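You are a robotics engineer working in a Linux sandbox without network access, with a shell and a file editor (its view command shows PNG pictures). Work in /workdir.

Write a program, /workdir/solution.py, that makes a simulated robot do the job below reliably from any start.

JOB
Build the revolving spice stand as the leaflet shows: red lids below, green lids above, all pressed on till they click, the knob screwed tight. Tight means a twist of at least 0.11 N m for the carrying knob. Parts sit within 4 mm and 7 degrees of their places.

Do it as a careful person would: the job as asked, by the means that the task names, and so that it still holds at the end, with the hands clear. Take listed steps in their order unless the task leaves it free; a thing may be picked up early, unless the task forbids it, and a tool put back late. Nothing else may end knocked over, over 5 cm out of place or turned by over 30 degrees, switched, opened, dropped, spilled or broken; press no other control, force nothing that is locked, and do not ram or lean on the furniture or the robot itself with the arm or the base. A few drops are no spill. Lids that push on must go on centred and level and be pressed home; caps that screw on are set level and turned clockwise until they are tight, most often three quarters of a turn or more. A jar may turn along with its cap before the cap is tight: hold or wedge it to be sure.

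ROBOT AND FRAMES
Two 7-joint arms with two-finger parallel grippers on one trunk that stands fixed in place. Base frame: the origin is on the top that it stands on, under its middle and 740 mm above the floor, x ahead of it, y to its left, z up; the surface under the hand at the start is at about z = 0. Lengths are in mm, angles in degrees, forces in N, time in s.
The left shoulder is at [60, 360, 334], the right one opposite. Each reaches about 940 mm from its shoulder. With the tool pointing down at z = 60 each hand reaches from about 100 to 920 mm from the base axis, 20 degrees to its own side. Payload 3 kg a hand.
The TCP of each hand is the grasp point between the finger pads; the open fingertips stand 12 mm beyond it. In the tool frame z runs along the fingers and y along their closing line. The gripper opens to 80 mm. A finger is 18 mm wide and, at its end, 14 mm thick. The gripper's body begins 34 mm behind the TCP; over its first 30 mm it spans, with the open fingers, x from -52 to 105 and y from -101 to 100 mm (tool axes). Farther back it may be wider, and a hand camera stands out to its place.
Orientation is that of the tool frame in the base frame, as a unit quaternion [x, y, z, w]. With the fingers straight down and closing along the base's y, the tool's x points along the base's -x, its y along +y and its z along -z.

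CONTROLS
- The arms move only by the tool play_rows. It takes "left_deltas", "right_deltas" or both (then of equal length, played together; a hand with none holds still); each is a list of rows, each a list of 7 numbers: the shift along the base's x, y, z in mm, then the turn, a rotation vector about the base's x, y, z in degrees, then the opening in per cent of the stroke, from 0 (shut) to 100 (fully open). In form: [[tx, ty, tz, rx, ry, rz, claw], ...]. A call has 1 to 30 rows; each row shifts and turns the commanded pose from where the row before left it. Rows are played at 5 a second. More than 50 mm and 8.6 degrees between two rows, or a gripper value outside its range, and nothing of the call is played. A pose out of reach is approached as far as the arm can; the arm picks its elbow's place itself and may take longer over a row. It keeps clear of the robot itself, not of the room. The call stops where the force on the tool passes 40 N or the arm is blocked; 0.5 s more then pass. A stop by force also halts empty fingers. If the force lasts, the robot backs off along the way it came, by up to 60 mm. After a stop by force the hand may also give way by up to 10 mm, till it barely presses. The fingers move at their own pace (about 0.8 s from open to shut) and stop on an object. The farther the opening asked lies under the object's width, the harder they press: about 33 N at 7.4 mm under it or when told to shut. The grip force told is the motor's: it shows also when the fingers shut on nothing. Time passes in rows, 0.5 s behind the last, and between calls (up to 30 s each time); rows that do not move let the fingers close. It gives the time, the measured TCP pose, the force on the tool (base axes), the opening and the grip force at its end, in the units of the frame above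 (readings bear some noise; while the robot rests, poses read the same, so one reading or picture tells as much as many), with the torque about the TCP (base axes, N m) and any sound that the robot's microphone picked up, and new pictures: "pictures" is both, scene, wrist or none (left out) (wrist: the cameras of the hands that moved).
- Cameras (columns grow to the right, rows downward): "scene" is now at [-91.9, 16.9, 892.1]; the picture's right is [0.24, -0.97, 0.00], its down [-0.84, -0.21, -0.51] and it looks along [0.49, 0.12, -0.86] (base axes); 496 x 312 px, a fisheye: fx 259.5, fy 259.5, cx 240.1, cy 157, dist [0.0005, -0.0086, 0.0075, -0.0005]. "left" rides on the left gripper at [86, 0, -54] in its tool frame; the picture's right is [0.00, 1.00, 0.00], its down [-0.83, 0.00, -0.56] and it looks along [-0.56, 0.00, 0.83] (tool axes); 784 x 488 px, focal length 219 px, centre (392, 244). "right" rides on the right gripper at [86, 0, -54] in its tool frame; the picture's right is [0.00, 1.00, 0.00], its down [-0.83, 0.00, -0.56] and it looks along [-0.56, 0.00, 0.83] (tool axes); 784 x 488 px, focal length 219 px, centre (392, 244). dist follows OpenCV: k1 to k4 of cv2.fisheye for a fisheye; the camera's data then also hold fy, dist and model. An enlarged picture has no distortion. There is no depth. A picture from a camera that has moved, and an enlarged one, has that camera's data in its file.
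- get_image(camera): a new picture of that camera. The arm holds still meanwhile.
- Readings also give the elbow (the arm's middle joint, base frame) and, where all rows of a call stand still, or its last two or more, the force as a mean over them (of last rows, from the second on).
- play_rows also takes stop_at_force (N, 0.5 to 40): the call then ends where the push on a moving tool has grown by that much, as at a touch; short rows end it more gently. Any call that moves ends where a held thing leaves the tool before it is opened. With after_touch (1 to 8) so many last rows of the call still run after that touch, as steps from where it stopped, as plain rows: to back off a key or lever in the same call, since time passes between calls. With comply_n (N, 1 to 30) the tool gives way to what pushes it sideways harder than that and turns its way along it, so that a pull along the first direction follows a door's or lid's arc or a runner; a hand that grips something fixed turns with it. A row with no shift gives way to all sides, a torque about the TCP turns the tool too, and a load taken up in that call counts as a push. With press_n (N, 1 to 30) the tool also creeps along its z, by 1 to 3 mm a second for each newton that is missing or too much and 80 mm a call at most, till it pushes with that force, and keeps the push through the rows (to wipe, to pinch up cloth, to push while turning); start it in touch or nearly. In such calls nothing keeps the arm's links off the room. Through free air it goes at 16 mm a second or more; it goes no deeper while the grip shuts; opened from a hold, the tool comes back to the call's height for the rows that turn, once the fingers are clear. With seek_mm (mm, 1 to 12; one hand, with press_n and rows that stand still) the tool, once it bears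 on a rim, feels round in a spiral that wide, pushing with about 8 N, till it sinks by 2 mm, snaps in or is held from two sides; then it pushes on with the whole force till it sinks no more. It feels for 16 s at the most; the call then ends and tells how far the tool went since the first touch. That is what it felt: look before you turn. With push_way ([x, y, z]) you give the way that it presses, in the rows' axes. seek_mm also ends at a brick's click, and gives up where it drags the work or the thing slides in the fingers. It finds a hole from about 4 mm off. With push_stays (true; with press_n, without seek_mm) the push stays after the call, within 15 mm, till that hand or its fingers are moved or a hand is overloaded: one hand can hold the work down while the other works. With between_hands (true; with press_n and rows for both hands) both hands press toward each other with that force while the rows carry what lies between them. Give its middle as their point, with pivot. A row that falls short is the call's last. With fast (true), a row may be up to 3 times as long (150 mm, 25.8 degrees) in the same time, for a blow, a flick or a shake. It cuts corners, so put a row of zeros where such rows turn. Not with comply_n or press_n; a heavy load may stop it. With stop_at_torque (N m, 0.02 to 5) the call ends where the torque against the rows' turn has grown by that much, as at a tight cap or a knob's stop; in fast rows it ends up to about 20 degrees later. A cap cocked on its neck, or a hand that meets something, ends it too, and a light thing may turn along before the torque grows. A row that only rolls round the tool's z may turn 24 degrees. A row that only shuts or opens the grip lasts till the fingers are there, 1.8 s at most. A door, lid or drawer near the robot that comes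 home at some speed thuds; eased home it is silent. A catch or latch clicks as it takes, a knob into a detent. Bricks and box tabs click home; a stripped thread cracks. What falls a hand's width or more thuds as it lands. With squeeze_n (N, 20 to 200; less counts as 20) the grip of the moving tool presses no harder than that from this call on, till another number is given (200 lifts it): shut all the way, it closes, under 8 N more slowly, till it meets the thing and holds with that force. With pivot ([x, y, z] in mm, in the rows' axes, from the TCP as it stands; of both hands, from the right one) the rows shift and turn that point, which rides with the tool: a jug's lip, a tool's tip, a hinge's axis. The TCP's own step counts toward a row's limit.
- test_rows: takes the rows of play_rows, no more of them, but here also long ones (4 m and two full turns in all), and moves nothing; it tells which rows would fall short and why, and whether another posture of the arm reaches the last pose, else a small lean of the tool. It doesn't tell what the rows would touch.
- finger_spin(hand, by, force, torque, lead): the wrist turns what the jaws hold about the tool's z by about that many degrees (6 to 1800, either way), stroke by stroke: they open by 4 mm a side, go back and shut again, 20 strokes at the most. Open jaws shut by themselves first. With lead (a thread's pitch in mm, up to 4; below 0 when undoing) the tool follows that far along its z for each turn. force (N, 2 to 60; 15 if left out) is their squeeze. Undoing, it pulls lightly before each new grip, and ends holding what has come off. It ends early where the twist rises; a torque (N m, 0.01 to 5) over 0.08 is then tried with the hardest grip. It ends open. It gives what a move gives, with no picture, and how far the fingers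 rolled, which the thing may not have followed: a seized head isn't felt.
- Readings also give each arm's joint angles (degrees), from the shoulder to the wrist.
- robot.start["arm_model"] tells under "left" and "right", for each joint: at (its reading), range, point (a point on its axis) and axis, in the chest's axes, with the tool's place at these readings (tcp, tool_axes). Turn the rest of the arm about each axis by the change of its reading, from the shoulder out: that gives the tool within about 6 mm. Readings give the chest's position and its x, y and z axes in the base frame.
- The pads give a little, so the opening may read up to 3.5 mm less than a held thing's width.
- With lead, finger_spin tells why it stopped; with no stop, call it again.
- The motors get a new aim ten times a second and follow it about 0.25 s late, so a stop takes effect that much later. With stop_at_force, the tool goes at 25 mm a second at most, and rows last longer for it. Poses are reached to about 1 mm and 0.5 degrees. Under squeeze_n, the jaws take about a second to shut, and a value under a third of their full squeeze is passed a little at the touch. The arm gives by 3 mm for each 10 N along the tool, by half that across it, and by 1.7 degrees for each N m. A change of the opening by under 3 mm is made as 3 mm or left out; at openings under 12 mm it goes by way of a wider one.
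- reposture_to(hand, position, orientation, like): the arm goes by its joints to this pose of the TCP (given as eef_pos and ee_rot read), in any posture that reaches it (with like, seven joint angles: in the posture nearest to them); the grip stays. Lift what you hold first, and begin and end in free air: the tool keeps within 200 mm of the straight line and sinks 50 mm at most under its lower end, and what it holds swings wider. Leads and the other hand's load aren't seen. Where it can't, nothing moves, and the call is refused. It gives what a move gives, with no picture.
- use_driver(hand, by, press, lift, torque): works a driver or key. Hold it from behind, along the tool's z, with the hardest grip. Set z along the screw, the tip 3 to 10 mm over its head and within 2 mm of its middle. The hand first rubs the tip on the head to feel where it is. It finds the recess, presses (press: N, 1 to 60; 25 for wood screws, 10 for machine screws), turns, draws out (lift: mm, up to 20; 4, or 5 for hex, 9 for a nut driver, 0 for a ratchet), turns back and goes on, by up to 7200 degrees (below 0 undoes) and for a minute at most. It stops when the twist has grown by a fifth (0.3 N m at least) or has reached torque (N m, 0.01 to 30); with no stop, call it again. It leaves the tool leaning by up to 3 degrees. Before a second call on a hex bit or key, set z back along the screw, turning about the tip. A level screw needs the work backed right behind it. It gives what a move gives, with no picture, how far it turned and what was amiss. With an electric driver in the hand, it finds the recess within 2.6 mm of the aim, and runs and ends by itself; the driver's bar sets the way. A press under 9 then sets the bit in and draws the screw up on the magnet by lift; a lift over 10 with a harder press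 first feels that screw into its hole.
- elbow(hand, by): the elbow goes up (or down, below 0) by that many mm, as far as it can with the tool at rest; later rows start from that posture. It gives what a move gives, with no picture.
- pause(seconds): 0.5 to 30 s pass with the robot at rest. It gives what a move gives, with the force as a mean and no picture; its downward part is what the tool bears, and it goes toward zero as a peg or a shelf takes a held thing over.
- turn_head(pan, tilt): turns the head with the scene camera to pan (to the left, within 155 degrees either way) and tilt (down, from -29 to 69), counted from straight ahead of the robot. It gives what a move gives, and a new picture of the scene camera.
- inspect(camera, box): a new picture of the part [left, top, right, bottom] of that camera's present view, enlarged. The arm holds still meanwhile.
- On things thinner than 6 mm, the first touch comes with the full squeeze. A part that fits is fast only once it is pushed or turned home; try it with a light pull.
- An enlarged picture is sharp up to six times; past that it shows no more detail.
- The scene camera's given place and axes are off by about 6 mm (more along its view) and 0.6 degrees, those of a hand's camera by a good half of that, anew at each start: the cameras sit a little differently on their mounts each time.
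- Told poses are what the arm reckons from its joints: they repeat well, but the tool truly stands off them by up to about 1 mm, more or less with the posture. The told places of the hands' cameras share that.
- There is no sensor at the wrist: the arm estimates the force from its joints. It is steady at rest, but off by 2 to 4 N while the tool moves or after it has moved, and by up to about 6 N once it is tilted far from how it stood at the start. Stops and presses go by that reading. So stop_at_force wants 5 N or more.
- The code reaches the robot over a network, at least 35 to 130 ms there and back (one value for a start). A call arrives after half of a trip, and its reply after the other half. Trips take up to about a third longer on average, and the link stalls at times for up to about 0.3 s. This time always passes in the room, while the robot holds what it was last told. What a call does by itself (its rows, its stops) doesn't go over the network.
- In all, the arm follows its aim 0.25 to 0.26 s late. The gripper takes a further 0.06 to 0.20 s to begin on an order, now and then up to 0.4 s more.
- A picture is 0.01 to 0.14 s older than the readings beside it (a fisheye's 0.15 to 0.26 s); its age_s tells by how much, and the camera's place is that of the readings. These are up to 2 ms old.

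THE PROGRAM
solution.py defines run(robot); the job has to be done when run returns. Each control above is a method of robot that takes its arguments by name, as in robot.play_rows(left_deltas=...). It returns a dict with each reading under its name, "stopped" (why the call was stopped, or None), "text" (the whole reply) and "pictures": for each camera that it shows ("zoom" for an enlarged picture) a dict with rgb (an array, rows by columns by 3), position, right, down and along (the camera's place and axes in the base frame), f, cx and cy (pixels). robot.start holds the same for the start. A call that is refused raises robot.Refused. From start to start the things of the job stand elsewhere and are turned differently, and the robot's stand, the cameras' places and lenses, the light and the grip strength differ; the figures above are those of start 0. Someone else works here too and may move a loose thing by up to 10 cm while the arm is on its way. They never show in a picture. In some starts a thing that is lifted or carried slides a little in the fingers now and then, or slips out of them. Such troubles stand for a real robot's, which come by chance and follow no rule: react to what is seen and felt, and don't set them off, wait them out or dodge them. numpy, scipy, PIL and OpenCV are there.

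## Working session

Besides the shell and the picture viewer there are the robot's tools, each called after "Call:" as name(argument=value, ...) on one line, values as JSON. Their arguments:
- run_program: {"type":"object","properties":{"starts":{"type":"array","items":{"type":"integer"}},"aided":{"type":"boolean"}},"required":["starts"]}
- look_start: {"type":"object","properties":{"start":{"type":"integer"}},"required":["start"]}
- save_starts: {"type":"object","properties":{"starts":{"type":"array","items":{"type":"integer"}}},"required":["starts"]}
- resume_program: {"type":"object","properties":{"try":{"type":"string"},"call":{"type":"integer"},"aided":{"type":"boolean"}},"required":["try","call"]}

Start 0 reads:
t: 0.0
left_eef_pos: [628.4, 226.2, 267.9]
left_ee_rot: [-0.001, 1.0, 0.0, 0.0]
left_ft_force: [0.0, 0.0, 0.0]
left_ft_torque: [0.0, 0.0, 0.0]
left_opening: 80.0
left_grip_force: 0.0
left_joint angles: [9.0, 10.0, 4.4, 115.6, -0.9, 54.4, 14.0]
left_elbow: [193.2, 332.9, 631.0]
right_eef_pos: [566.1, -250.7, 284.2]
right_ee_rot: [0.0, 1.0, -0.001, 0.0]
right_ft_force: [0.0, 0.0, 0.0]
right_ft_torque: [0.0, 0.0, 0.0]
right_opening: 80.0
right_grip_force: 0.2
right_joint angles: [6.1, -2.0, 6.0, 128.3, 0.2, 53.7, 12.1]
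right_elbow: [130.1, -343.9, 653.0]
chest position: [-0.1, -0.0, 333.9]
chest axes: [[1.0, 0.0004, 0.0], [-0.0004, 1.0, 0.0], [0.0, 0.0, 1.0]]
head pan, tilt: [14.0, 59.5]
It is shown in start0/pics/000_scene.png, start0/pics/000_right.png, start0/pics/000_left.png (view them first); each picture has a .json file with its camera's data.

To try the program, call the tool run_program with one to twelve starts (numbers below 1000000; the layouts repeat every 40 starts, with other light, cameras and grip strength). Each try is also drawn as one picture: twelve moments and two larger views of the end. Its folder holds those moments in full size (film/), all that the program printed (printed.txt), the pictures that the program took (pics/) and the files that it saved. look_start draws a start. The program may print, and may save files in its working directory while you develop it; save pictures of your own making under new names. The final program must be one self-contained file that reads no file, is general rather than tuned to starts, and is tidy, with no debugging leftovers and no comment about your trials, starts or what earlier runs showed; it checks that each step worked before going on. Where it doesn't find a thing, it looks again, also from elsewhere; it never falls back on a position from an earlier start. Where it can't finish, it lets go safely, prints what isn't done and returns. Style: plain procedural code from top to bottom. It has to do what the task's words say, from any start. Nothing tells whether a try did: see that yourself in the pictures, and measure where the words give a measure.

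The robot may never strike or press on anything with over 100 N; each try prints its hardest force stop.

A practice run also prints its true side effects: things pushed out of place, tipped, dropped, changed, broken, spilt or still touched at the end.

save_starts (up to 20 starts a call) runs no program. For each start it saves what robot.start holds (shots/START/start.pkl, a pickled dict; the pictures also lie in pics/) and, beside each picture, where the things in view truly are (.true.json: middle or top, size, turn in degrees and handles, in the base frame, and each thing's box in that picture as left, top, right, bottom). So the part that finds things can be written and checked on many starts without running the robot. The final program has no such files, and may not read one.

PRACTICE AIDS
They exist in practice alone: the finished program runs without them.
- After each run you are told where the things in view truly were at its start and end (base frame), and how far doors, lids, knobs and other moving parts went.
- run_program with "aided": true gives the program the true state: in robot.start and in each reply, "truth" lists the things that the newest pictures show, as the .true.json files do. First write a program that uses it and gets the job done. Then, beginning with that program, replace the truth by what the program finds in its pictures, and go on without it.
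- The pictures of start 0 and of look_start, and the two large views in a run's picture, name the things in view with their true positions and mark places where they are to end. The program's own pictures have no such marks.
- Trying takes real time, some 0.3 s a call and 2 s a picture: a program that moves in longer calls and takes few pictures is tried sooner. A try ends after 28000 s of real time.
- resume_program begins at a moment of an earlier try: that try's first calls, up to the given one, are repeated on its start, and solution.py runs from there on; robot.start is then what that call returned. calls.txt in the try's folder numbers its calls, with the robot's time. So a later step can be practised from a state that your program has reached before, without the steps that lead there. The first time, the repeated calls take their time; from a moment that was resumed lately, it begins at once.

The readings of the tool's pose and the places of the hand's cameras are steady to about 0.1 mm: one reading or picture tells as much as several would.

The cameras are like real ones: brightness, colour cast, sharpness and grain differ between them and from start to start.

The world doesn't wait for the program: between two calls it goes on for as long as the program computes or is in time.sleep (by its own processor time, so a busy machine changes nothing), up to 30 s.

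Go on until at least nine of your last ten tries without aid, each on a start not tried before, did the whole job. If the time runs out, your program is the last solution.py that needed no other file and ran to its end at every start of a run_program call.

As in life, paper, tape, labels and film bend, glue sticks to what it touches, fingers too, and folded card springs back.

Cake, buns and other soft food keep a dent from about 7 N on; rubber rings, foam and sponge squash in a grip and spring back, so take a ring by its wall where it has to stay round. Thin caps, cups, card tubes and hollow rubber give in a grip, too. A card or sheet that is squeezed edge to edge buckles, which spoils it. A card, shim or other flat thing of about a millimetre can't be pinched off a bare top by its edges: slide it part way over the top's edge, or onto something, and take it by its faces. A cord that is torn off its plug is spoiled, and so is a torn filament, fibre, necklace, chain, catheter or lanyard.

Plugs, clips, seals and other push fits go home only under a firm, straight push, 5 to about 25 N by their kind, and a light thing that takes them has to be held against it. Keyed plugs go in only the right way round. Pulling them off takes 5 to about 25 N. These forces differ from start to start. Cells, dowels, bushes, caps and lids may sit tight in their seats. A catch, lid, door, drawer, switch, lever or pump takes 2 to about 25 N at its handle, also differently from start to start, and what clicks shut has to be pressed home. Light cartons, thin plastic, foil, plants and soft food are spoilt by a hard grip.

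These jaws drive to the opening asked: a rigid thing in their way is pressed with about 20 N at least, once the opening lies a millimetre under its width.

```bash
cd /workdir; ls -laR . | head -60; cat start0/pics/*.json; nproc; free -g; python3 -V
```

```text
.:
total 16
drwxr-xr-x  4 agent agent 4096 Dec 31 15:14 .
drwxr-xr-x 22 root  root  4096 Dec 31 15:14 ..
drwxr-xr-x  2 agent agent 4096 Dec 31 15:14 pics
drwxr-xr-x  3 agent agent 4096 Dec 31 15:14 start0

./pics:
total 8
drwxr-xr-x 2 agent agent 4096 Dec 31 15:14 .
drwxr-xr-x 4 agent agent 4096 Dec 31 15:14 ..

./start0:
total 12
drwxr-xr-x 3 agent agent 4096 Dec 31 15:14 .
drwxr-xr-x 4 agent agent 4096 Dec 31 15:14 ..
drwxr-xr-x 2 agent agent 4096 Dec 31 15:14 pics

./start0/pics:
total 1288
drwxr-xr-x 2 agent agent   4096 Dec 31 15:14 .
drwxr-xr-x 3 agent agent   4096 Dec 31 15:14 ..
-rw-r--r-- 1 agent agent    191 Jan  1  1970 000_left.json
-rw-r--r-- 1 agent agent 533671 Jan  1  1970 000_left.png
-rw-r--r-- 1 agent agent    194 Jan  1  1970 000_right.json
-rw-r--r-- 1 agent agent 525478 Jan  1  1970 000_right.png
-rw-r--r-- 1 agent agent    271 Jan  1  1970 000_scene.json
-rw-r--r-- 1 agent agent 233336 Jan  1  1970 000_scene.png
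{"position": [541.4, 225.8, 321.4], "right": [-0.0039, 1.0, 0.0015], "down": [0.8272, 0.0024, 0.562], "along": [0.5619, 0.0034, -0.8272], "f": 219.3, "cx": 392.0, "cy": 244.0, "age_s": 0.044}{"position": [480.1, -249.6, 338.0], "right": [-0.0024, 1.0, -0.0001], "down": [0.8273, 0.0022, 0.5617], "along": [0.5617, 0.0013, -0.8273], "f": 219.3, "cx": 392.0, "cy": 244.0, "age_s": 0.038}{"position": [-91.9, 16.9, 892.1], "right": [0.2415, -0.9704, 0.0], "down": [-0.8362, -0.2081, -0.5073], "along": [0.4923, 0.1225, -0.8618], "f": 259.5, "cx": 240.1, "cy": 157.0, "fy": 259.5, "dist": [0.0005, -0.0086, 0.0075, -0.0005], "model": "fisheye", "age_s": 0.225}2
               total        used        free      shared  buff/cache   available
Mem:               3           0           3           0           0           3
Swap:              0           0           0
Python 3.13.15
```

View /workdir/start0/pics/000_scene.png

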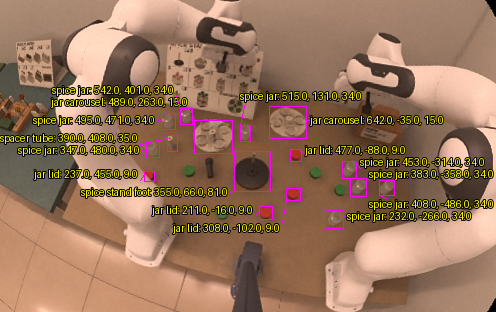

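View /workdir/start0/pics/000_right.png

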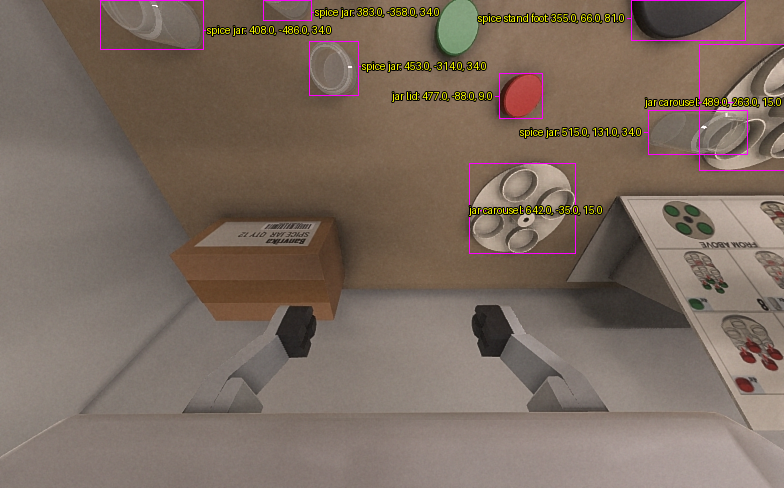

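View /workdir/start0/pics/000_left.png

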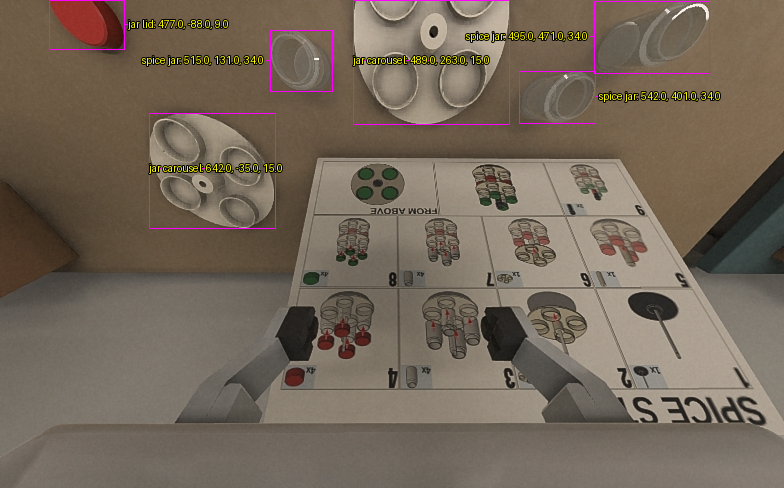

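Call:
save_starts(starts=[0,1,2,3,4,5,6,7,8,9,10,11,12,13,14,15,16,17,18,19])

```text
shots/0: start.pkl, pics/000_scene.true.json, pics/000_right.true.json, pics/000_left.true.json
shots/1: start.pkl, pics/000_scene.true.json, pics/000_right.true.json, pics/000_left.true.json
shots/2: start.pkl, pics/000_scene.true.json, pics/000_right.true.json, pics/000_left.true.json
shots/3: start.pkl, pics/000_scene.true.json, pics/000_right.true.json, pics/000_left.true.json
shots/4: start.pkl, pics/000_scene.true.json, pics/000_right.true.json, pics/000_left.true.json
shots/5: start.pkl, pics/000_scene.true.json, pics/000_right.true.json, pics/000_left.true.json
shots/6: start.pkl, pics/000_scene.true.json, pics/000_right.true.json, pics/000_left.true.json
shots/7: start.pkl, pics/000_scene.true.json, pics/000_right.true.json, pics/000_left.true.json
shots/8: start.pkl, pics/000_scene.true.json, pics/000_right.true.json, pics/000_left.true.json
shots/9: start.pkl, pics/000_scene.true.json, pics/000_right.true.json, pics/000_left.true.json
shots/10: start.pkl, pics/000_scene.true.json, pics/000_right.true.json, pics/000_left.true.json
shots/11: start.pkl, pics/000_scene.true.json, pics/000_right.true.json, pics/000_left.true.json
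shots/12: start.pkl, pics/000_scene.true.json, pics/000_right.true.json, pics/000_left.true.json
shots/13: start.pkl, pics/000_scene.true.json, pics/000_right.true.json, pics/000_left.true.json
shots/14: start.pkl, pics/000_scene.true.json, pics/000_right.true.json, pics/000_left.true.json
shots/15: start.pkl, pics/000_scene.true.json, pics/000_right.true.json, pics/000_left.true.json
shots/16: start.pkl, pics/000_scene.true.json, pics/000_right.true.json, pics/000_left.true.json
shots/17: start.pkl, pics/000_scene.true.json, pics/000_right.true.json, pics/000_left.true.json
shots/18: start.pkl, pics/000_scene.true.json, pics/000_right.true.json, pics/000_left.true.json
shots/19: start.pkl, pics/000_scene.true.json, pics/000_right.true.json, pics/000_left.true.json
```

Call:
look_start(start=1)

```text
t: 0.0
left_eef_pos: [584.2, -11.8, 320.3]
left_ee_rot: [0.0, 1.0, 0.0, 0.001]
left_ft_force: [0.0, 0.0, 0.0]
left_ft_torque: [0.0, 0.0, 0.0]
left_opening: 80.0
left_grip_force: 0.0
left_joint angles: [30.0, 17.0, 6.0, 97.7, -2.0, 65.3, 36.7]
left_elbow: [204.0, 267.0, 611.9]
right_eef_pos: [694.3, -360.0, 240.7]
right_ee_rot: [0.0, 1.0, 0.0, 0.0]
right_ft_force: [0.0, 0.0, 0.0]
right_ft_torque: [0.0, 0.0, 0.0]
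right_opening: 80.0
right_grip_force: 0.1
right_joint angles: [-0.9, 20.0, 1.0, 105.4, -0.4, 54.6, 0.3]
right_elbow: [246.1, -362.0, 603.0]
chest position: [-0.1, 0.1, 333.8]
chest axes: [[1.0, 0.0, 0.0], [0.0, 1.0, 0.0], [0.0, 0.0, 1.0]]
head pan, tilt: [-1.9, 47.9]
pictures: runs/002_start1/pics/000_scene.png, runs/002_start1/pics/000_right.png, runs/002_start1/pics/000_left.png
```

```bash
cd /workdir; ls -R shots/0 runs; cat shots/0/pics/000_scene.true.json; echo; cat shots/0/pics/000_left.true.json; python3 -c "
import pickle
d=pickle.load(open('shots/0/start.pkl','rb'))
for k,v in d.items():
    if k=='pictures':
        for c,p in v.items(): print(c,{a:(b if a!='rgb' else b.shape) for a,b in p.items()})
    else: print(k,':',v)
"; pip list 2>/dev/null
```

```text
runs:
002_start1

runs/002_start1:
pics

runs/002_start1/pics:
000_left.json
000_left.png
000_right.json
000_right.png
000_scene.json
000_scene.png

shots/0:
pics
start.pkl

shots/0/pics:
000_left.json
000_left.png
000_left.true.json
000_right.json
000_right.png
000_right.true.json
000_scene.json
000_scene.png
000_scene.true.json
{"time_s": 0.0, "things": [{"name": "spice stand foot", "centre": [355.0, 66.0, 81.0], "size": [136.0, 136.0, 163.0], "yaw": -66.0, "tilt": 0, "foot_top_z": [0.0, 163.0], "box": [234, 151, 270, 191]}, {"name": "jar carousel", "centre": [489.0, 263.0, 15.0], "size": [164.0, 164.0, 30.0], "yaw": -88.0, "tilt": 0, "foot_top_z": [0.0, 30.0], "box": [194, 120, 232, 153]}, {"name": "spice jar", "centre": [515.0, 131.0, 34.0], "size": [44.0, 44.0, 68.0], "yaw": 132.0, "tilt": 0, "foot_top_z": [0.0, 68.0], "box": [240, 125, 250, 141]}, {"name": "spice jar", "centre": [495.0, 471.0, 34.0], "size": [44.0, 44.0, 68.0], "yaw": -15.0, "tilt": 0, "foot_top_z": [0.0, 68.0], "box": [161, 113,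 175, 129]}, {"name": "spice jar", "centre": [347.0, 480.0, 34.0], "size": [44.0, 44.0, 68.0], "yaw": -37.0, "tilt": 0, "foot_top_z": [0.0, 68.0], "box": [146, 141, 159, 157]}, {"name": "spice jar", "centre": [542.0, 401.0, 34.0], "size": [44.0, 44.0, 68.0], "yaw": -83.0, "tilt": 0, "foot_top_z": [0.0, 68.0], "box": [180, 108, 192, 124]}, {"name": "jar carousel", "centre": [642.0, -35.0, 15.0], "size": [164.0, 164.0, 30.0], "yaw": -114.0, "tilt": 0, "foot_top_z": [0.0, 30.0], "box": [269, 106, 306, 138]}, {"name": "spice jar", "centre": [383.0, -358.0, 34.0], "size": [44.0, 44.0, 68.0], "yaw": 92.0, "tilt": 0, "foot_top_z": [0.0, 68.0], "box": [350, 178, 366, 196]}, {"name": "spice jar", "centre": [408.0, -486.0, 34.0], "size": [44.0, 44.0, 68.0], "yaw": 41.0, "tilt": 0, "foot_top_z": [0.0, 68.0], "box": [379, 180, 394, 195]}, {"name": "spice jar", "centre": [453.0, -314.0, 34.0], "size": [44.0, 44.0, 68.0], "yaw": -92.0, "tilt": 0, "foot_top_z": [0.0, 68.0], "box": [342, 161, 356, 178]}, {"name": "spice jar", "centre": [232.0, -266.0, 34.0], "size": [44.0, 44.0, 68.0], "yaw": -19.0, "tilt": 0, "foot_top_z": [0.0, 68.0], "box": [325, 210, 343, 228]}, {"name": "spacer tube", "centre": [390.0, 408.0, 35.0], "size": [24.0, 24.0, 70.0], "yaw": 180.0, "tilt": 0, "foot_top_z": [0.0, 70.0], "box": [167, 135, 177, 151]}, {"name": "jar lid", "centre": [308.0, -102.0, 9.0], "size": [46.0, 46.0, 18.0], "yaw": -1.0, "tilt": 0, "foot_top_z": [0.0, 18.0], "box": [286, 188, 300, 200]}, {"name": "jar lid", "centre": [211.0, -16.0, 9.0], "size": [46.0, 46.0, 18.0], "yaw": -125.0, "tilt": 0, "foot_top_z": [0.0, 18.0], "box": [259, 206, 272, 219]}, {"name": "jar lid", "centre": [237.0, 455.0, 9.0], "size": [46.0, 46.0, 18.0], "yaw": -36.0, "tilt": 0, "foot_top_z": [0.0, 18.0], "box": [144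, 171, 154, 181]}, {"name": "jar lid", "centre": [477.0, -88.0, 9.0], "size": [46.0, 46.0, 18.0], "yaw": -137.0, "tilt": 0, "foot_top_z": [0.0, 18.0], "box": [290, 149, 301, 161]}]}
{"time_s": 0.0, "things": [{"name": "spice stand foot", "centre": [355.0, 66.0, 81.0], "size": [136.0, 136.0, 163.0], "yaw": -66.0, "tilt": 0, "foot_top_z": [0.0, 163.0]}, {"name": "jar carousel", "centre": [489.0, 263.0, 15.0], "size": [164.0, 164.0, 30.0], "yaw": -88.0, "tilt": 0, "foot_top_z": [0.0, 30.0], "box": [353, 0, 509, 124]}, {"name": "spice jar", "centre": [515.0, 131.0, 34.0], "size": [44.0, 44.0, 68.0], "yaw": 132.0, "tilt": 0, "foot_top_z": [0.0, 68.0], "box": [270, 30, 332, 91]}, {"name": "spice jar", "centre": [495.0, 471.0, 34.0], "size": [44.0, 44.0, 68.0], "yaw": -15.0, "tilt": 0, "foot_top_z": [0.0, 68.0], "box": [594, 1, 709, 73]}, {"name": "spice jar", "centre": [347.0, 480.0, 34.0], "size": [44.0, 44.0, 68.0], "yaw": -37.0, "tilt": 0, "foot_top_z": [0.0, 68.0]}, {"name": "spice jar", "centre": [542.0, 401.0, 34.0], "size": [44.0, 44.0, 68.0], "yaw": -83.0, "tilt": 0, "foot_top_z": [0.0, 68.0], "box": [519, 71, 595, 123]}, {"name": "jar carousel", "centre": [642.0, -35.0, 15.0], "size": [164.0, 164.0, 30.0], "yaw": -114.0, "tilt": 0, "foot_top_z": [0.0, 30.0], "box": [149, 113, 275, 228]}, {"name": "spice jar", "centre": [383.0, -358.0, 34.0], "size": [44.0, 44.0, 68.0], "yaw": 92.0, "tilt": 0, "foot_top_z": [0.0, 68.0]}, {"name": "spice jar", "centre": [408.0, -486.0, 34.0], "size": [44.0, 44.0, 68.0], "yaw": 41.0, "tilt": 0, "foot_top_z": [0.0, 68.0]}, {"name": "spice jar", "centre": [453.0, -314.0, 34.0], "size": [44.0, 44.0, 68.0], "yaw": -92.0, "tilt": 0, "foot_top_z": [0.0, 68.0]}, {"name": "spice jar", "centre": [232.0, -266.0, 34.0], "size": [44.0, 44.0, 68.0],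 "yaw": -19.0, "tilt": 0, "foot_top_z": [0.0, 68.0]}, {"name": "spacer tube", "centre": [390.0, 408.0, 35.0], "size": [24.0, 24.0, 70.0], "yaw": 180.0, "tilt": 0, "foot_top_z": [0.0, 70.0]}, {"name": "jar lid", "centre": [308.0, -102.0, 9.0], "size": [46.0, 46.0, 18.0], "yaw": -1.0, "tilt": 0, "foot_top_z": [0.0, 18.0]}, {"name": "jar lid", "centre": [211.0, -16.0, 9.0], "size": [46.0, 46.0, 18.0], "yaw": -125.0, "tilt": 0, "foot_top_z": [0.0, 18.0]}, {"name": "jar lid", "centre": [237.0, 455.0, 9.0], "size": [46.0, 46.0, 18.0], "yaw": -36.0, "tilt": 0, "foot_top_z": [0.0, 18.0]}, {"name": "jar lid", "centre": [477.0, -88.0, 9.0], "size": [46.0, 46.0, 18.0], "yaw": -137.0, "tilt": 0, "foot_top_z": [0.0, 18.0], "box": [49, 0, 124, 49]}]}stopped : None
text : t: 0.0
left_eef_pos: [628.4, 226.2, 267.9]
left_ee_rot: [-0.001, 1.0, 0.0, 0.0]
left_ft_force: [0.0, 0.0, 0.0]
left_ft_torque: [0.0, 0.0, 0.0]
left_opening: 80.0
left_grip_force: 0.0
left_joint angles: [9.0, 10.0, 4.4, 115.6, -0.9, 54.4, 14.0]
left_elbow: [193.2, 332.9, 631.0]
right_eef_pos: [566.1, -250.7, 284.2]
right_ee_rot: [0.0, 1.0, -0.001, 0.0]
right_ft_force: [0.0, 0.0, 0.0]
right_ft_torque: [0.0, 0.0, 0.0]
right_opening: 80.0
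right_grip_force: 0.2
right_joint angles: [6.1, -2.0, 6.0, 128.3, 0.2, 53.7, 12.1]
right_elbow: [130.1, -343.9, 653.0]
chest position: [-0.1, -0.0, 333.9]
chest axes: [[1.0, 0.0004, 0.0], [-0.0004, 1.0, 0.0], [0.0, 0.0, 1.0]]
head pan, tilt: [14.0, 59.5]
t : 0.0
left_eef_pos : [628.4, 226.2, 267.9]
left_ee_rot : [-0.001, 1.0, 0.0, 0.0]
left_ft_force : [0.0, 0.0, 0.0]
left_ft_torque : [0.0, 0.0, 0.0]
left_opening : 80.0
left_grip_force : 0.0
left_joint angles : [9.0, 10.0, 4.4, 115.6, -0.9, 54.4, 14.0]
left_elbow : [193.2, 332.9, 631.0]
right_eef_pos : [566.1, -250.7, 284.2]
right_ee_rot : [0.0, 1.0, -0.001, 0.0]
right_ft_force : [0.0, 0.0, 0.0]
right_ft_torque : [0.0, 0.0, 0.0]
right_opening : 80.0
right_grip_force : 0.2
right_joint angles : [6.1, -2.0, 6.0, 128.3, 0.2, 53.7, 12.1]
right_elbow : [130.1, -343.9, 653.0]
chest position : [-0.1, -0.0, 333.9]
chest axes : [[1.0, 0.0004, 0.0], [-0.0004, 1.0, 0.0], [0.0, 0.0, 1.0]]
head pan, tilt : [14.0, 59.5]
scene {'position': array([-91.9,  16.9, 892.1]), 'right': array([ 0.2415, -0.9704,  0.    ]), 'down': array([-0.8362, -0.2081, -0.5073]), 'along': array([ 0.4923,  0.1225, -0.8618]), 'f': 259.5, 'cx': 240.1, 'cy': 157.0, 'fy': 259.5, 'dist': array([ 0.0005, -0.0086,  0.0075, -0.0005]), 'model': 'fisheye', 'age_s': 0.225, 'rgb': (312, 496, 3)}
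right {'position': array([ 480.1, -249.6,  338. ]), 'right': array([-2.4e-03,  1.0e+00, -1.0e-04]), 'down': array([0.8273, 0.0022, 0.5617]), 'along': array([ 0.5617,  0.0013, -0.8273]), 'f': 219.3, 'cx': 392.0, 'cy': 244.0, 'age_s': 0.038, 'rgb': (488, 784, 3)}
left {'position': array([541.4, 225.8, 321.4]), 'right': array([-0.0039,  1.    ,  0.0015]), 'down': array([0.8272, 0.0024, 0.562 ]), 'along': array([ 0.5619,  0.0034, -0.8272]), 'f': 219.3, 'cx': 392.0, 'cy': 244.0, 'age_s': 0.044, 'rgb': (488, 784, 3)}
arm_model : {'left': {'at': [9.02, 9.95, 4.41, 115.65, -0.94, 54.44, 13.95], 'range': [[-164.0, 164.0], [-99.0, 99.0], [-164.0, 164.0], [6.0, 174.0], [-164.0, 164.0], [-33.0, 179.0], [-209.0, 119.0]], 'point': [[60.0, 360.0, 0.0], [60.0, 360.0, 0.0], [113.9, 351.4, 311.3], [193.0, 332.5, 297.1], [543.1, 247.2, 140.8], [543.1, 247.2, 140.8], [628.5, 226.0, 33.8]], 'axis': [[0.0, 0.0, -1.0], [0.1567, 0.9876, 0.0], [-0.1707, 0.0271, -0.985], [0.2311, 0.9728, -0.0133], [-0.7896, 0.1955, 0.5817], [0.2404, 0.9707, 0.0], [0.0002, -0.0001, 1.0]], 'slides': [False, False, False, False, False, False, False], 'tcp': [628.4, 226.0, -66.2], 'tool_axes': [[-1.0, -0.0007, 0.0002], [-0.0007, 1.0, 0.0001], [-0.0002, 0.0001, -1.0]]}, 'right': {'at': [6.15, -1.97, 6.02, 128.34, 0.17, 53.66, 12.11], 'range': [[-164.0, 164.0], [-99.0, 99.0], [-164.0, 164.0], [6.0, 174.0], [-164.0, 164.0], [-33.0, 179.0], [-209.0, 119.0]], 'point': [[60.0, -360.0, 0.0], [60.0, -360.0, 0.0], [49.2, -361.2, 315.8], [129.8, -343.8, 318.7], [480.0, -268.9, 157.3], [480.0, -268.9, 157.3], [566.0, -250.6, 50.3]], 'axis': [[0.0, 0.0, 1.0], [-0.1071, 0.9943, 0.0], [-0.0341, -0.0037, 0.9994], [-0.2107, 0.9775, -0.0036], [0.7875, 0.1676, -0.5931], [-0.209, 0.9779, -0.0012], [-0.0005, -0.0013, -1.0]], 'slides': [False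, False, False, False, False, False, False], 'tcp': [565.9, -250.8, -49.7], 'tool_axes': [[-1.0, 0.0007, 0.0005], [0.0007, 1.0, -0.0013], [-0.0005, -0.0013, -1.0]]}}
```

View /workdir/runs/002_start1/pics/000_scene.png

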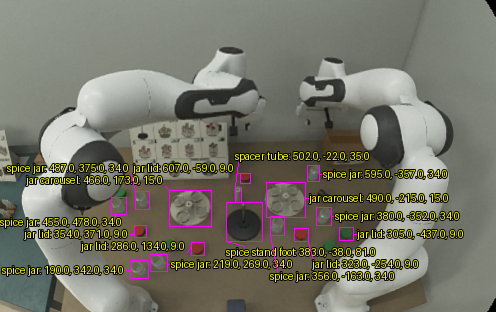

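View /workdir/runs/002_start1/pics/000_left.png

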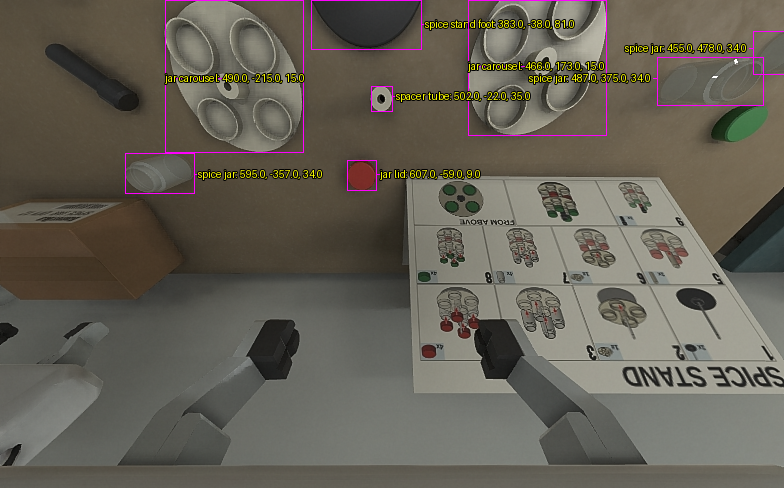

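```bash
cd /workdir; cat > solution.py <<'E'
import numpy as np, json
def run(robot):
    print([ (t['name'],t['centre']) for t in robot.start.get('truth',[])])
    print(robot.start.get('truth'))
    robot.inspect(camera='left', box=[400,170,784,410])
    robot.inspect(camera='left', box=[400,170,600,300])
    robot.inspect(camera='left', box=[560,170,760,300])
    robot.inspect(camera='left', box=[400,270,600,400])
    robot.inspect(camera='left', box=[580,270,780,400])
    robot.inspect(camera='left', box=[20,20,180,130])
    r=robot.inspect(camera='left', box=[150,0,410,160])
    print(r['text'])
    print({k:(v if k!='rgb' else v.shape) for k,v in r['pictures']['zoom'].items()})
    r=robot.inspect(camera='scene', box=[120,110,240,180])
    print({k:(v if k!='rgb' else v.shape) for k,v in r['pictures']['zoom'].items()})
    r=robot.inspect(camera='scene', box=[100,150,370,310])
    print({k:(v if k!='rgb' else v.shape) for k,v in r['pictures']['zoom'].items()})
    r=robot.inspect(camera='scene', box=[200,160,300,250])
    print({k:(v if k!='rgb' else v.shape) for k,v in r['pictures']['zoom'].items()})
    print(r['text'])
    print(r.get('truth'))
E
```

```text
(no output)
```

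Call:
run_program(starts=[1], aided=true)

```text
start 1: the program ran to its end; ended at 1 s after 10 calls; force stops 0; side effects: none; picture: runs/003_start1/film.png
truly, at the start (base frame, mm): spice stand foot middle [383.0, -38.0, 81.0], turned -88.0 degrees; jar carousel middle [466.0, 173.0, 15.0], turned -163.0 degrees; spice jar middle [455.0, 478.0, 34.0], turned -141.0 degrees; spice jar middle [487.0, 375.0, 34.0], turned 30.0 degrees; spice jar middle [219.0, 269.0, 34.0], turned -89.0 degrees; spice jar middle [190.0, 342.0, 34.0], turned -80.0 degrees; jar carousel middle [490.0, -215.0, 15.0], turned -90.0 degrees; spice jar middle [380.0, -352.0, 34.0], turned 7.0 degrees; spice jar middle [356.0, -163.0, 34.0], turned 64.0 degrees; spice jar middle [595.0, -357.0, 34.0], turned 48.0 degrees; spacer tube middle [502.0, -22.0, 35.0], turned -154.0 degrees; jar lid middle [323.0, -254.0, 9.0], turned -174.0 degrees; jar lid middle [607.0, -59.0, 9.0], turned -162.0 degrees; jar lid middle [354.0, 371.0, 9.0], turned 11.0 degrees; jar lid middle [286.0, 134.0, 9.0], turned -146.0 degrees; jar lid middle [305.0, -437.0, 9.0], turned -73.0 degrees
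truly, at the end (base frame, mm): spice stand foot middle [383.0, -38.0, 81.0], turned -88.0 degrees; jar carousel middle [466.0, 173.0, 15.0], turned -163.0 degrees; spice jar middle [455.0, 478.0, 34.0], turned -141.0 degrees; spice jar middle [487.0, 375.0, 34.0], turned 30.0 degrees; spice jar middle [219.0, 269.0, 34.0], turned -89.0 degrees; spice jar middle [190.0, 342.0, 34.0], turned -80.0 degrees; jar carousel middle [490.0, -215.0, 15.0], turned -90.0 degrees; spice jar middle [380.0, -352.0, 34.0], turned 7.0 degrees; spice jar middle [356.0, -163.0, 34.0], turned 64.0 degrees; spice jar middle [595.0, -357.0, 34.0], turned 48.0 degrees; spacer tube middle [502.0, -22.0, 35.0], turned -154.0 degrees; jar lid middle [323.0, -254.0, 9.0], turned -174.0 degrees; jar lid middle [607.0, -59.0, 9.0], turned -162.0 degrees; jar lid middle [354.0, 371.0, 9.0], turned 11.0 degrees; jar lid middle [286.0, 134.0, 9.0], turned -146.0 degrees; jar lid middle [305.0, -437.0, 9.0], turned -73.0 degrees
232, 'rgb': (496, 496, 3)}
{'position': array([-77.2,  -2.7, 907.7]), 'right': array([-0.0336, -0.9994,  0.    ]), 'down': array([-0.741 ,  0.0249, -0.6711]), 'along': array([ 0.6707, -0.0225, -0.7414]), 'f': 1213.1, 'cx': 197.3, 'cy': 9.2, 'age_s': 0.219, 'rgb': (496, 496, 3)}
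4.67 times; it has an f, cx and cy of its own
[{'name': 'spice stand foot', 'centre': [383.0, -38.0, 81.0], 'size': [136.0, 136.0, 163.0], 'yaw': -88.0, 'tilt': 0, 'foot_top_z': [0.0, 163.0]}, {'name': 'jar carousel', 'centre': [466.0, 173.0, 15.0], 'size': [164.0, 164.0, 30.0], 'yaw': -163.0, 'tilt': 0, 'foot_top_z': [0.0, 30.0]}, {'name': 'spice jar', 'centre': [455.0, 478.0, 34.0], 'size': [44.0, 44.0, 68.0], 'yaw': -141.0, 'tilt': 0, 'foot_top_z': [0.0, 68.0]}, {'name': 'spice jar', 'centre': [487.0, 375.0, 34.0], 'size': [44.0, 44.0, 68.0], 'yaw': 30.0, 'tilt': 0, 'foot_top_z': [0.0, 68.0]}, {'name': 'spice jar', 'centre': [219.0, 269.0, 34.0], 'size': [44.0, 44.0, 68.0], 'yaw': -89.0, 'tilt': 0, 'foot_top_z': [0.0, 68.0]}, {'name': 'spice jar', 'centre': [190.0, 342.0, 34.0], 'size': [44.0, 44.0, 68.0], 'yaw': -80.0, 'tilt': 0, 'foot_top_z': [0.0, 68.0]}, {'name': 'jar carousel', 'centre': [490.0, -215.0, 15.0], 'size': [164.0, 164.0, 30.0], 'yaw': -90.0, 'tilt': 0, 'foot_top_z': [0.0, 30.0]}, {'name': 'spice jar', 'centre': [380.0, -352.0, 34.0], 'size': [44.0, 44.0, 68.0], 'yaw': 7.0, 'tilt': 0, 'foot_top_z': [0.0, 68.0]}, {'name': 'spice jar', 'centre': [356.0, -163.0, 34.0], 'size': [44.0, 44.0, 68.0], 'yaw': 64.0, 'tilt': 0, 'foot_top_z': [0.0, 68.0]}, {'name': 'spice jar', 'centre': [595.0, -357.0, 34.0], 'size': [44.0, 44.0, 68.0], 'yaw': 48.0, 'tilt': 0, 'foot_top_z': [0.0, 68.0]}, {'name': 'spacer tube', 'centre': [502.0, -22.0, 35.0], 'size': [24.0, 24.0, 70.0], 'yaw': -154.0, 'tilt': 0, 'foot_top_z': [0.0, 70.0]}, {'name': 'jar lid', 'centre': [323.0, -254.0, 9.0], 'size': [46.0, 46.0, 18.0], 'yaw': -174.0, 'tilt': 0, 'foot_top_z': [0.0, 18.0]}, {'name': 'jar lid', 'centre': [607.0, -59.0, 9.0], 'size': [46.0, 46.0, 18.0], 'yaw': -162.0, 'tilt': 0, 'foot_top_z':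 [0.0, 18.0]}, {'name': 'jar lid', 'centre': [354.0, 371.0, 9.0], 'size': [46.0, 46.0, 18.0], 'yaw': 11.0, 'tilt': 0, 'foot_top_z': [0.0, 18.0]}, {'name': 'jar lid', 'centre': [286.0, 134.0, 9.0], 'size': [46.0, 46.0, 18.0], 'yaw': -146.0, 'tilt': 0, 'foot_top_z': [0.0, 18.0]}, {'name': 'jar lid', 'centre': [305.0, -437.0, 9.0], 'size': [46.0, 46.0, 18.0], 'yaw': -73.0, 'tilt': 0, 'foot_top_z': [0.0, 18.0]}]
```

```bash
cd /workdir; ls -R runs/003_start1; cat runs/003_start1/printed.txt | cut -c1-400; cat runs/003_start1/calls.txt; python3 -c "
from PIL import Image
import glob
fs=sorted(glob.glob('runs/003_start1/pics/*zoom*.png'))
for f in fs: print(f,Image.open(f).size)
"
```

```text
runs/003_start1:
calls.txt
film
film.png
pics
printed.txt
solution.py

runs/003_start1/film:
00_0s.png
01_0s.png
02_0s.png
03_0s.png
04_0s.png
05_0s.png
06_1s.png
07_1s.png
08_1s.png
09_1s.png
10_1s.png
11_1s.png

runs/003_start1/pics:
000_left.json
000_left.png
000_right.json
000_right.png
000_scene.json
000_scene.png
001_zoom.json
001_zoom.png
002_zoom.json
002_zoom.png
003_zoom.json
003_zoom.png
004_zoom.json
004_zoom.png
005_zoom.json
005_zoom.png
006_zoom.json
006_zoom.png
007_zoom.json
007_zoom.png
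008_zoom.json
008_zoom.png
009_zoom.json
009_zoom.png
010_zoom.json
010_zoom.png
[('spice stand foot', [383.0, -38.0, 81.0]), ('jar carousel', [466.0, 173.0, 15.0]), ('spice jar', [455.0, 478.0, 34.0]), ('spice jar', [487.0, 375.0, 34.0]), ('spice jar', [219.0, 269.0, 34.0]), ('spice jar', [190.0, 342.0, 34.0]), ('jar carousel', [490.0, -215.0, 15.0]), ('spice jar', [380.0, -352.0, 34.0]), ('spice jar', [356.0, -163.0, 34.0]), ('spice jar', [595.0, -357.0, 34.0]), ('spacer tub
[{'name': 'spice stand foot', 'centre': [383.0, -38.0, 81.0], 'size': [136.0, 136.0, 163.0], 'yaw': -88.0, 'tilt': 0, 'foot_top_z': [0.0, 163.0]}, {'name': 'jar carousel', 'centre': [466.0, 173.0, 15.0], 'size': [164.0, 164.0, 30.0], 'yaw': -163.0, 'tilt': 0, 'foot_top_z': [0.0, 30.0]}, {'name': 'spice jar', 'centre': [455.0, 478.0, 34.0], 'size': [44.0, 44.0, 68.0], 'yaw': -141.0, 'tilt': 0, 'foo
3.01 times; it has an f, cx and cy of its own
{'position': array([498.3, -12.2, 374. ]), 'right': array([-1.e-04,  1.e+00, -0.e+00]), 'down': array([8.261e-01, 1.000e-04, 5.635e-01]), 'along': array([ 0.5635,  0.    , -0.8261]), 'f': 661.1, 'cx': 729.7, 'cy': 735.8, 'age_s': 0.023, 'rgb': (488, 784, 3)}
{'position': array([-77.2,  -2.7, 907.7]), 'right': array([-0.0336, -0.9994,  0.    ]), 'down': array([-0.741 ,  0.0249, -0.6711]), 'along': array([ 0.6707, -0.0225, -0.7414]), 'f': 982.0, 'cx': 496.3, 'cy': 298.0, 'age_s': 0.236, 'rgb': (496, 496, 3)}
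{'position': array([-77.2,  -2.7, 907.7]), 'right': array([-0.0336, -0.9994,  0.    ]), 'down': array([-0.741 ,  0.0249, -0.6711]), 'along': array([ 0.6707, -0.0225, -0.7414]), 'f': 373.2, 'cx': 259.5, 'cy': 111.6, 'age_s': 0.232, 'rgb': (496, 496, 3)}
{'position': array([-77.2,  -2.7, 907.7]), 'right': array([-0.0336, -0.9994,  0.    ]), 'down': array([-0.741 ,  0.0249, -0.6711]), 'along': array([ 0.6707, -0.0225, -0.7414]), 'f': 1213.1, 'cx': 197.3, 'cy': 9.2, 'age_s': 0.219, 'rgb': (496, 496, 3)}
4.67 times; it has an f, cx and cy of its own
[{'name': 'spice stand foot', 'centre': [383.0, -38.0, 81.0], 'size': [136.0, 136.0, 163.0], 'yaw': -88.0, 'tilt': 0, 'foot_top_z': [0.0, 163.0]}, {'name': 'jar carousel', 'centre': [466.0, 173.0, 15.0], 'size': [164.0, 164.0, 30.0], 'yaw': -163.0, 'tilt': 0, 'foot_top_z': [0.0, 30.0]}, {'name': 'spice jar', 'centre': [455.0, 478.0, 34.0], 'size': [44.0, 44.0, 68.0], 'yaw': -141.0, 'tilt': 0, 'foo
1 0.1 s inspect
2 0.2 s inspect
3 0.4 s inspect
4 0.5 s inspect
5 0.6 s inspect
6 0.8 s inspect
7 0.9 s inspect
8 1.0 s inspect
9 1.2 s inspect
10 1.3 s inspect
runs/003_start1/pics/001_zoom.png (784, 488)
runs/003_start1/pics/002_zoom.png (784, 488)
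runs/003_start1/pics/003_zoom.png (784, 488)
runs/003_start1/pics/004_zoom.png (784, 488)
runs/003_start1/pics/005_zoom.png (784, 488)
runs/003_start1/pics/006_zoom.png (784, 488)
runs/003_start1/pics/007_zoom.png (784, 488)
runs/003_start1/pics/008_zoom.png (496, 496)
runs/003_start1/pics/009_zoom.png (496, 496)
runs/003_start1/pics/010_zoom.png (496, 496)
```

View /workdir/runs/003_start1/film.png

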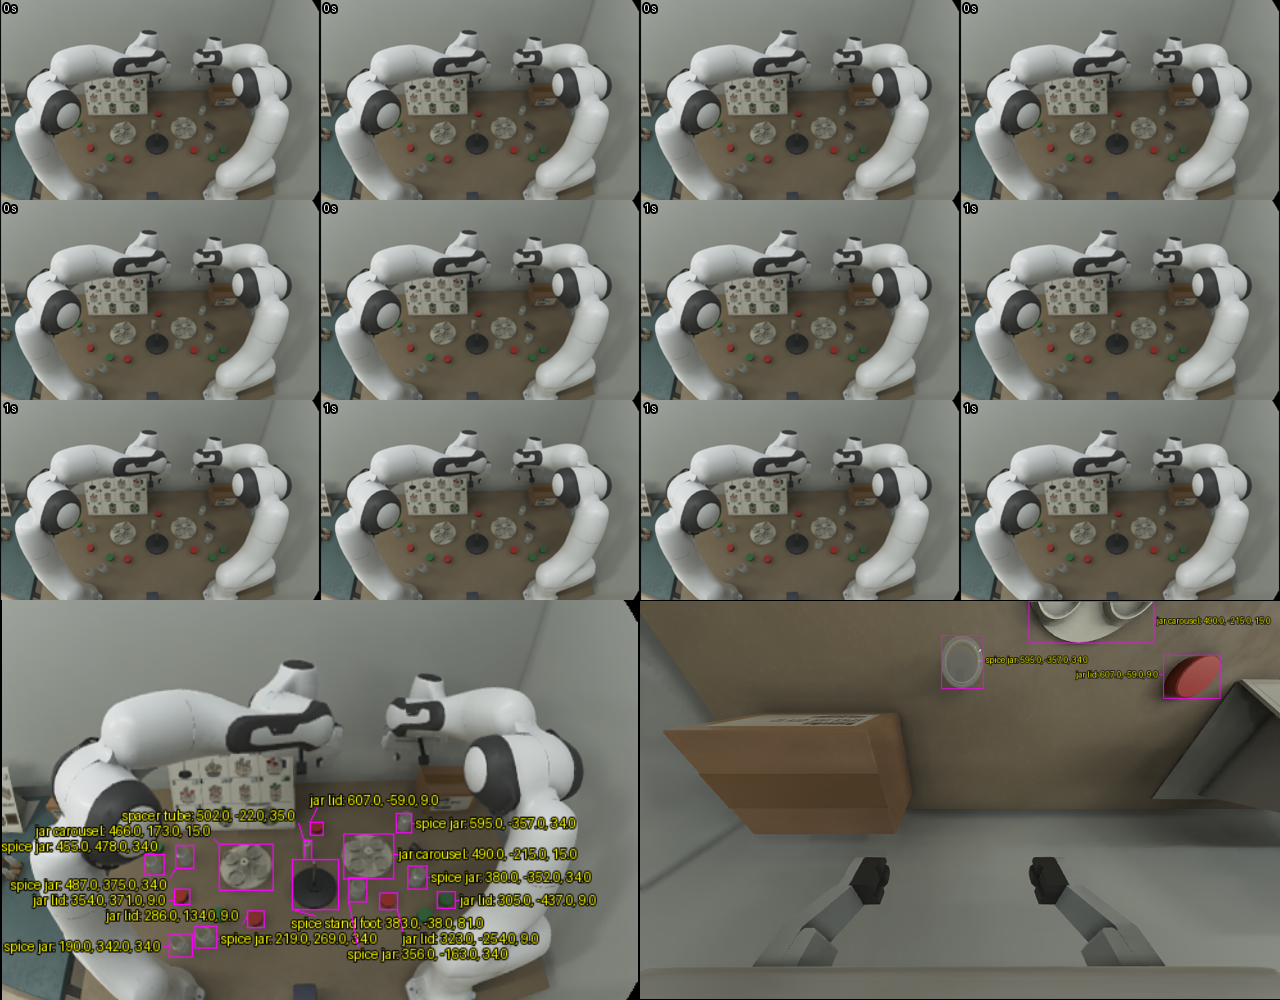

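```bash
cd /workdir; mkdir -p tmp; python3 -c "
from PIL import Image
p='runs/003_start1/pics/%03d_zoom.png'
im=Image.new('RGB',(1568,976))
for k,(i,xy) in enumerate([(5,(0,0)),(4,(784,0)),(3,(0,488)),(2,(784,488))]):
    im.paste(Image.open(p%i).rotate(180),xy)
im.save('tmp/a.png')
im=Image.new('RGB',(1568,984))
im.paste(Image.open(p%6),(0,0));im.paste(Image.open(p%7),(784,0))
for k in range(3): im.paste(Image.open(p%(8+k)),(k*500,488))
im.save('tmp/b.png')
"
```

```text
(no output)
```

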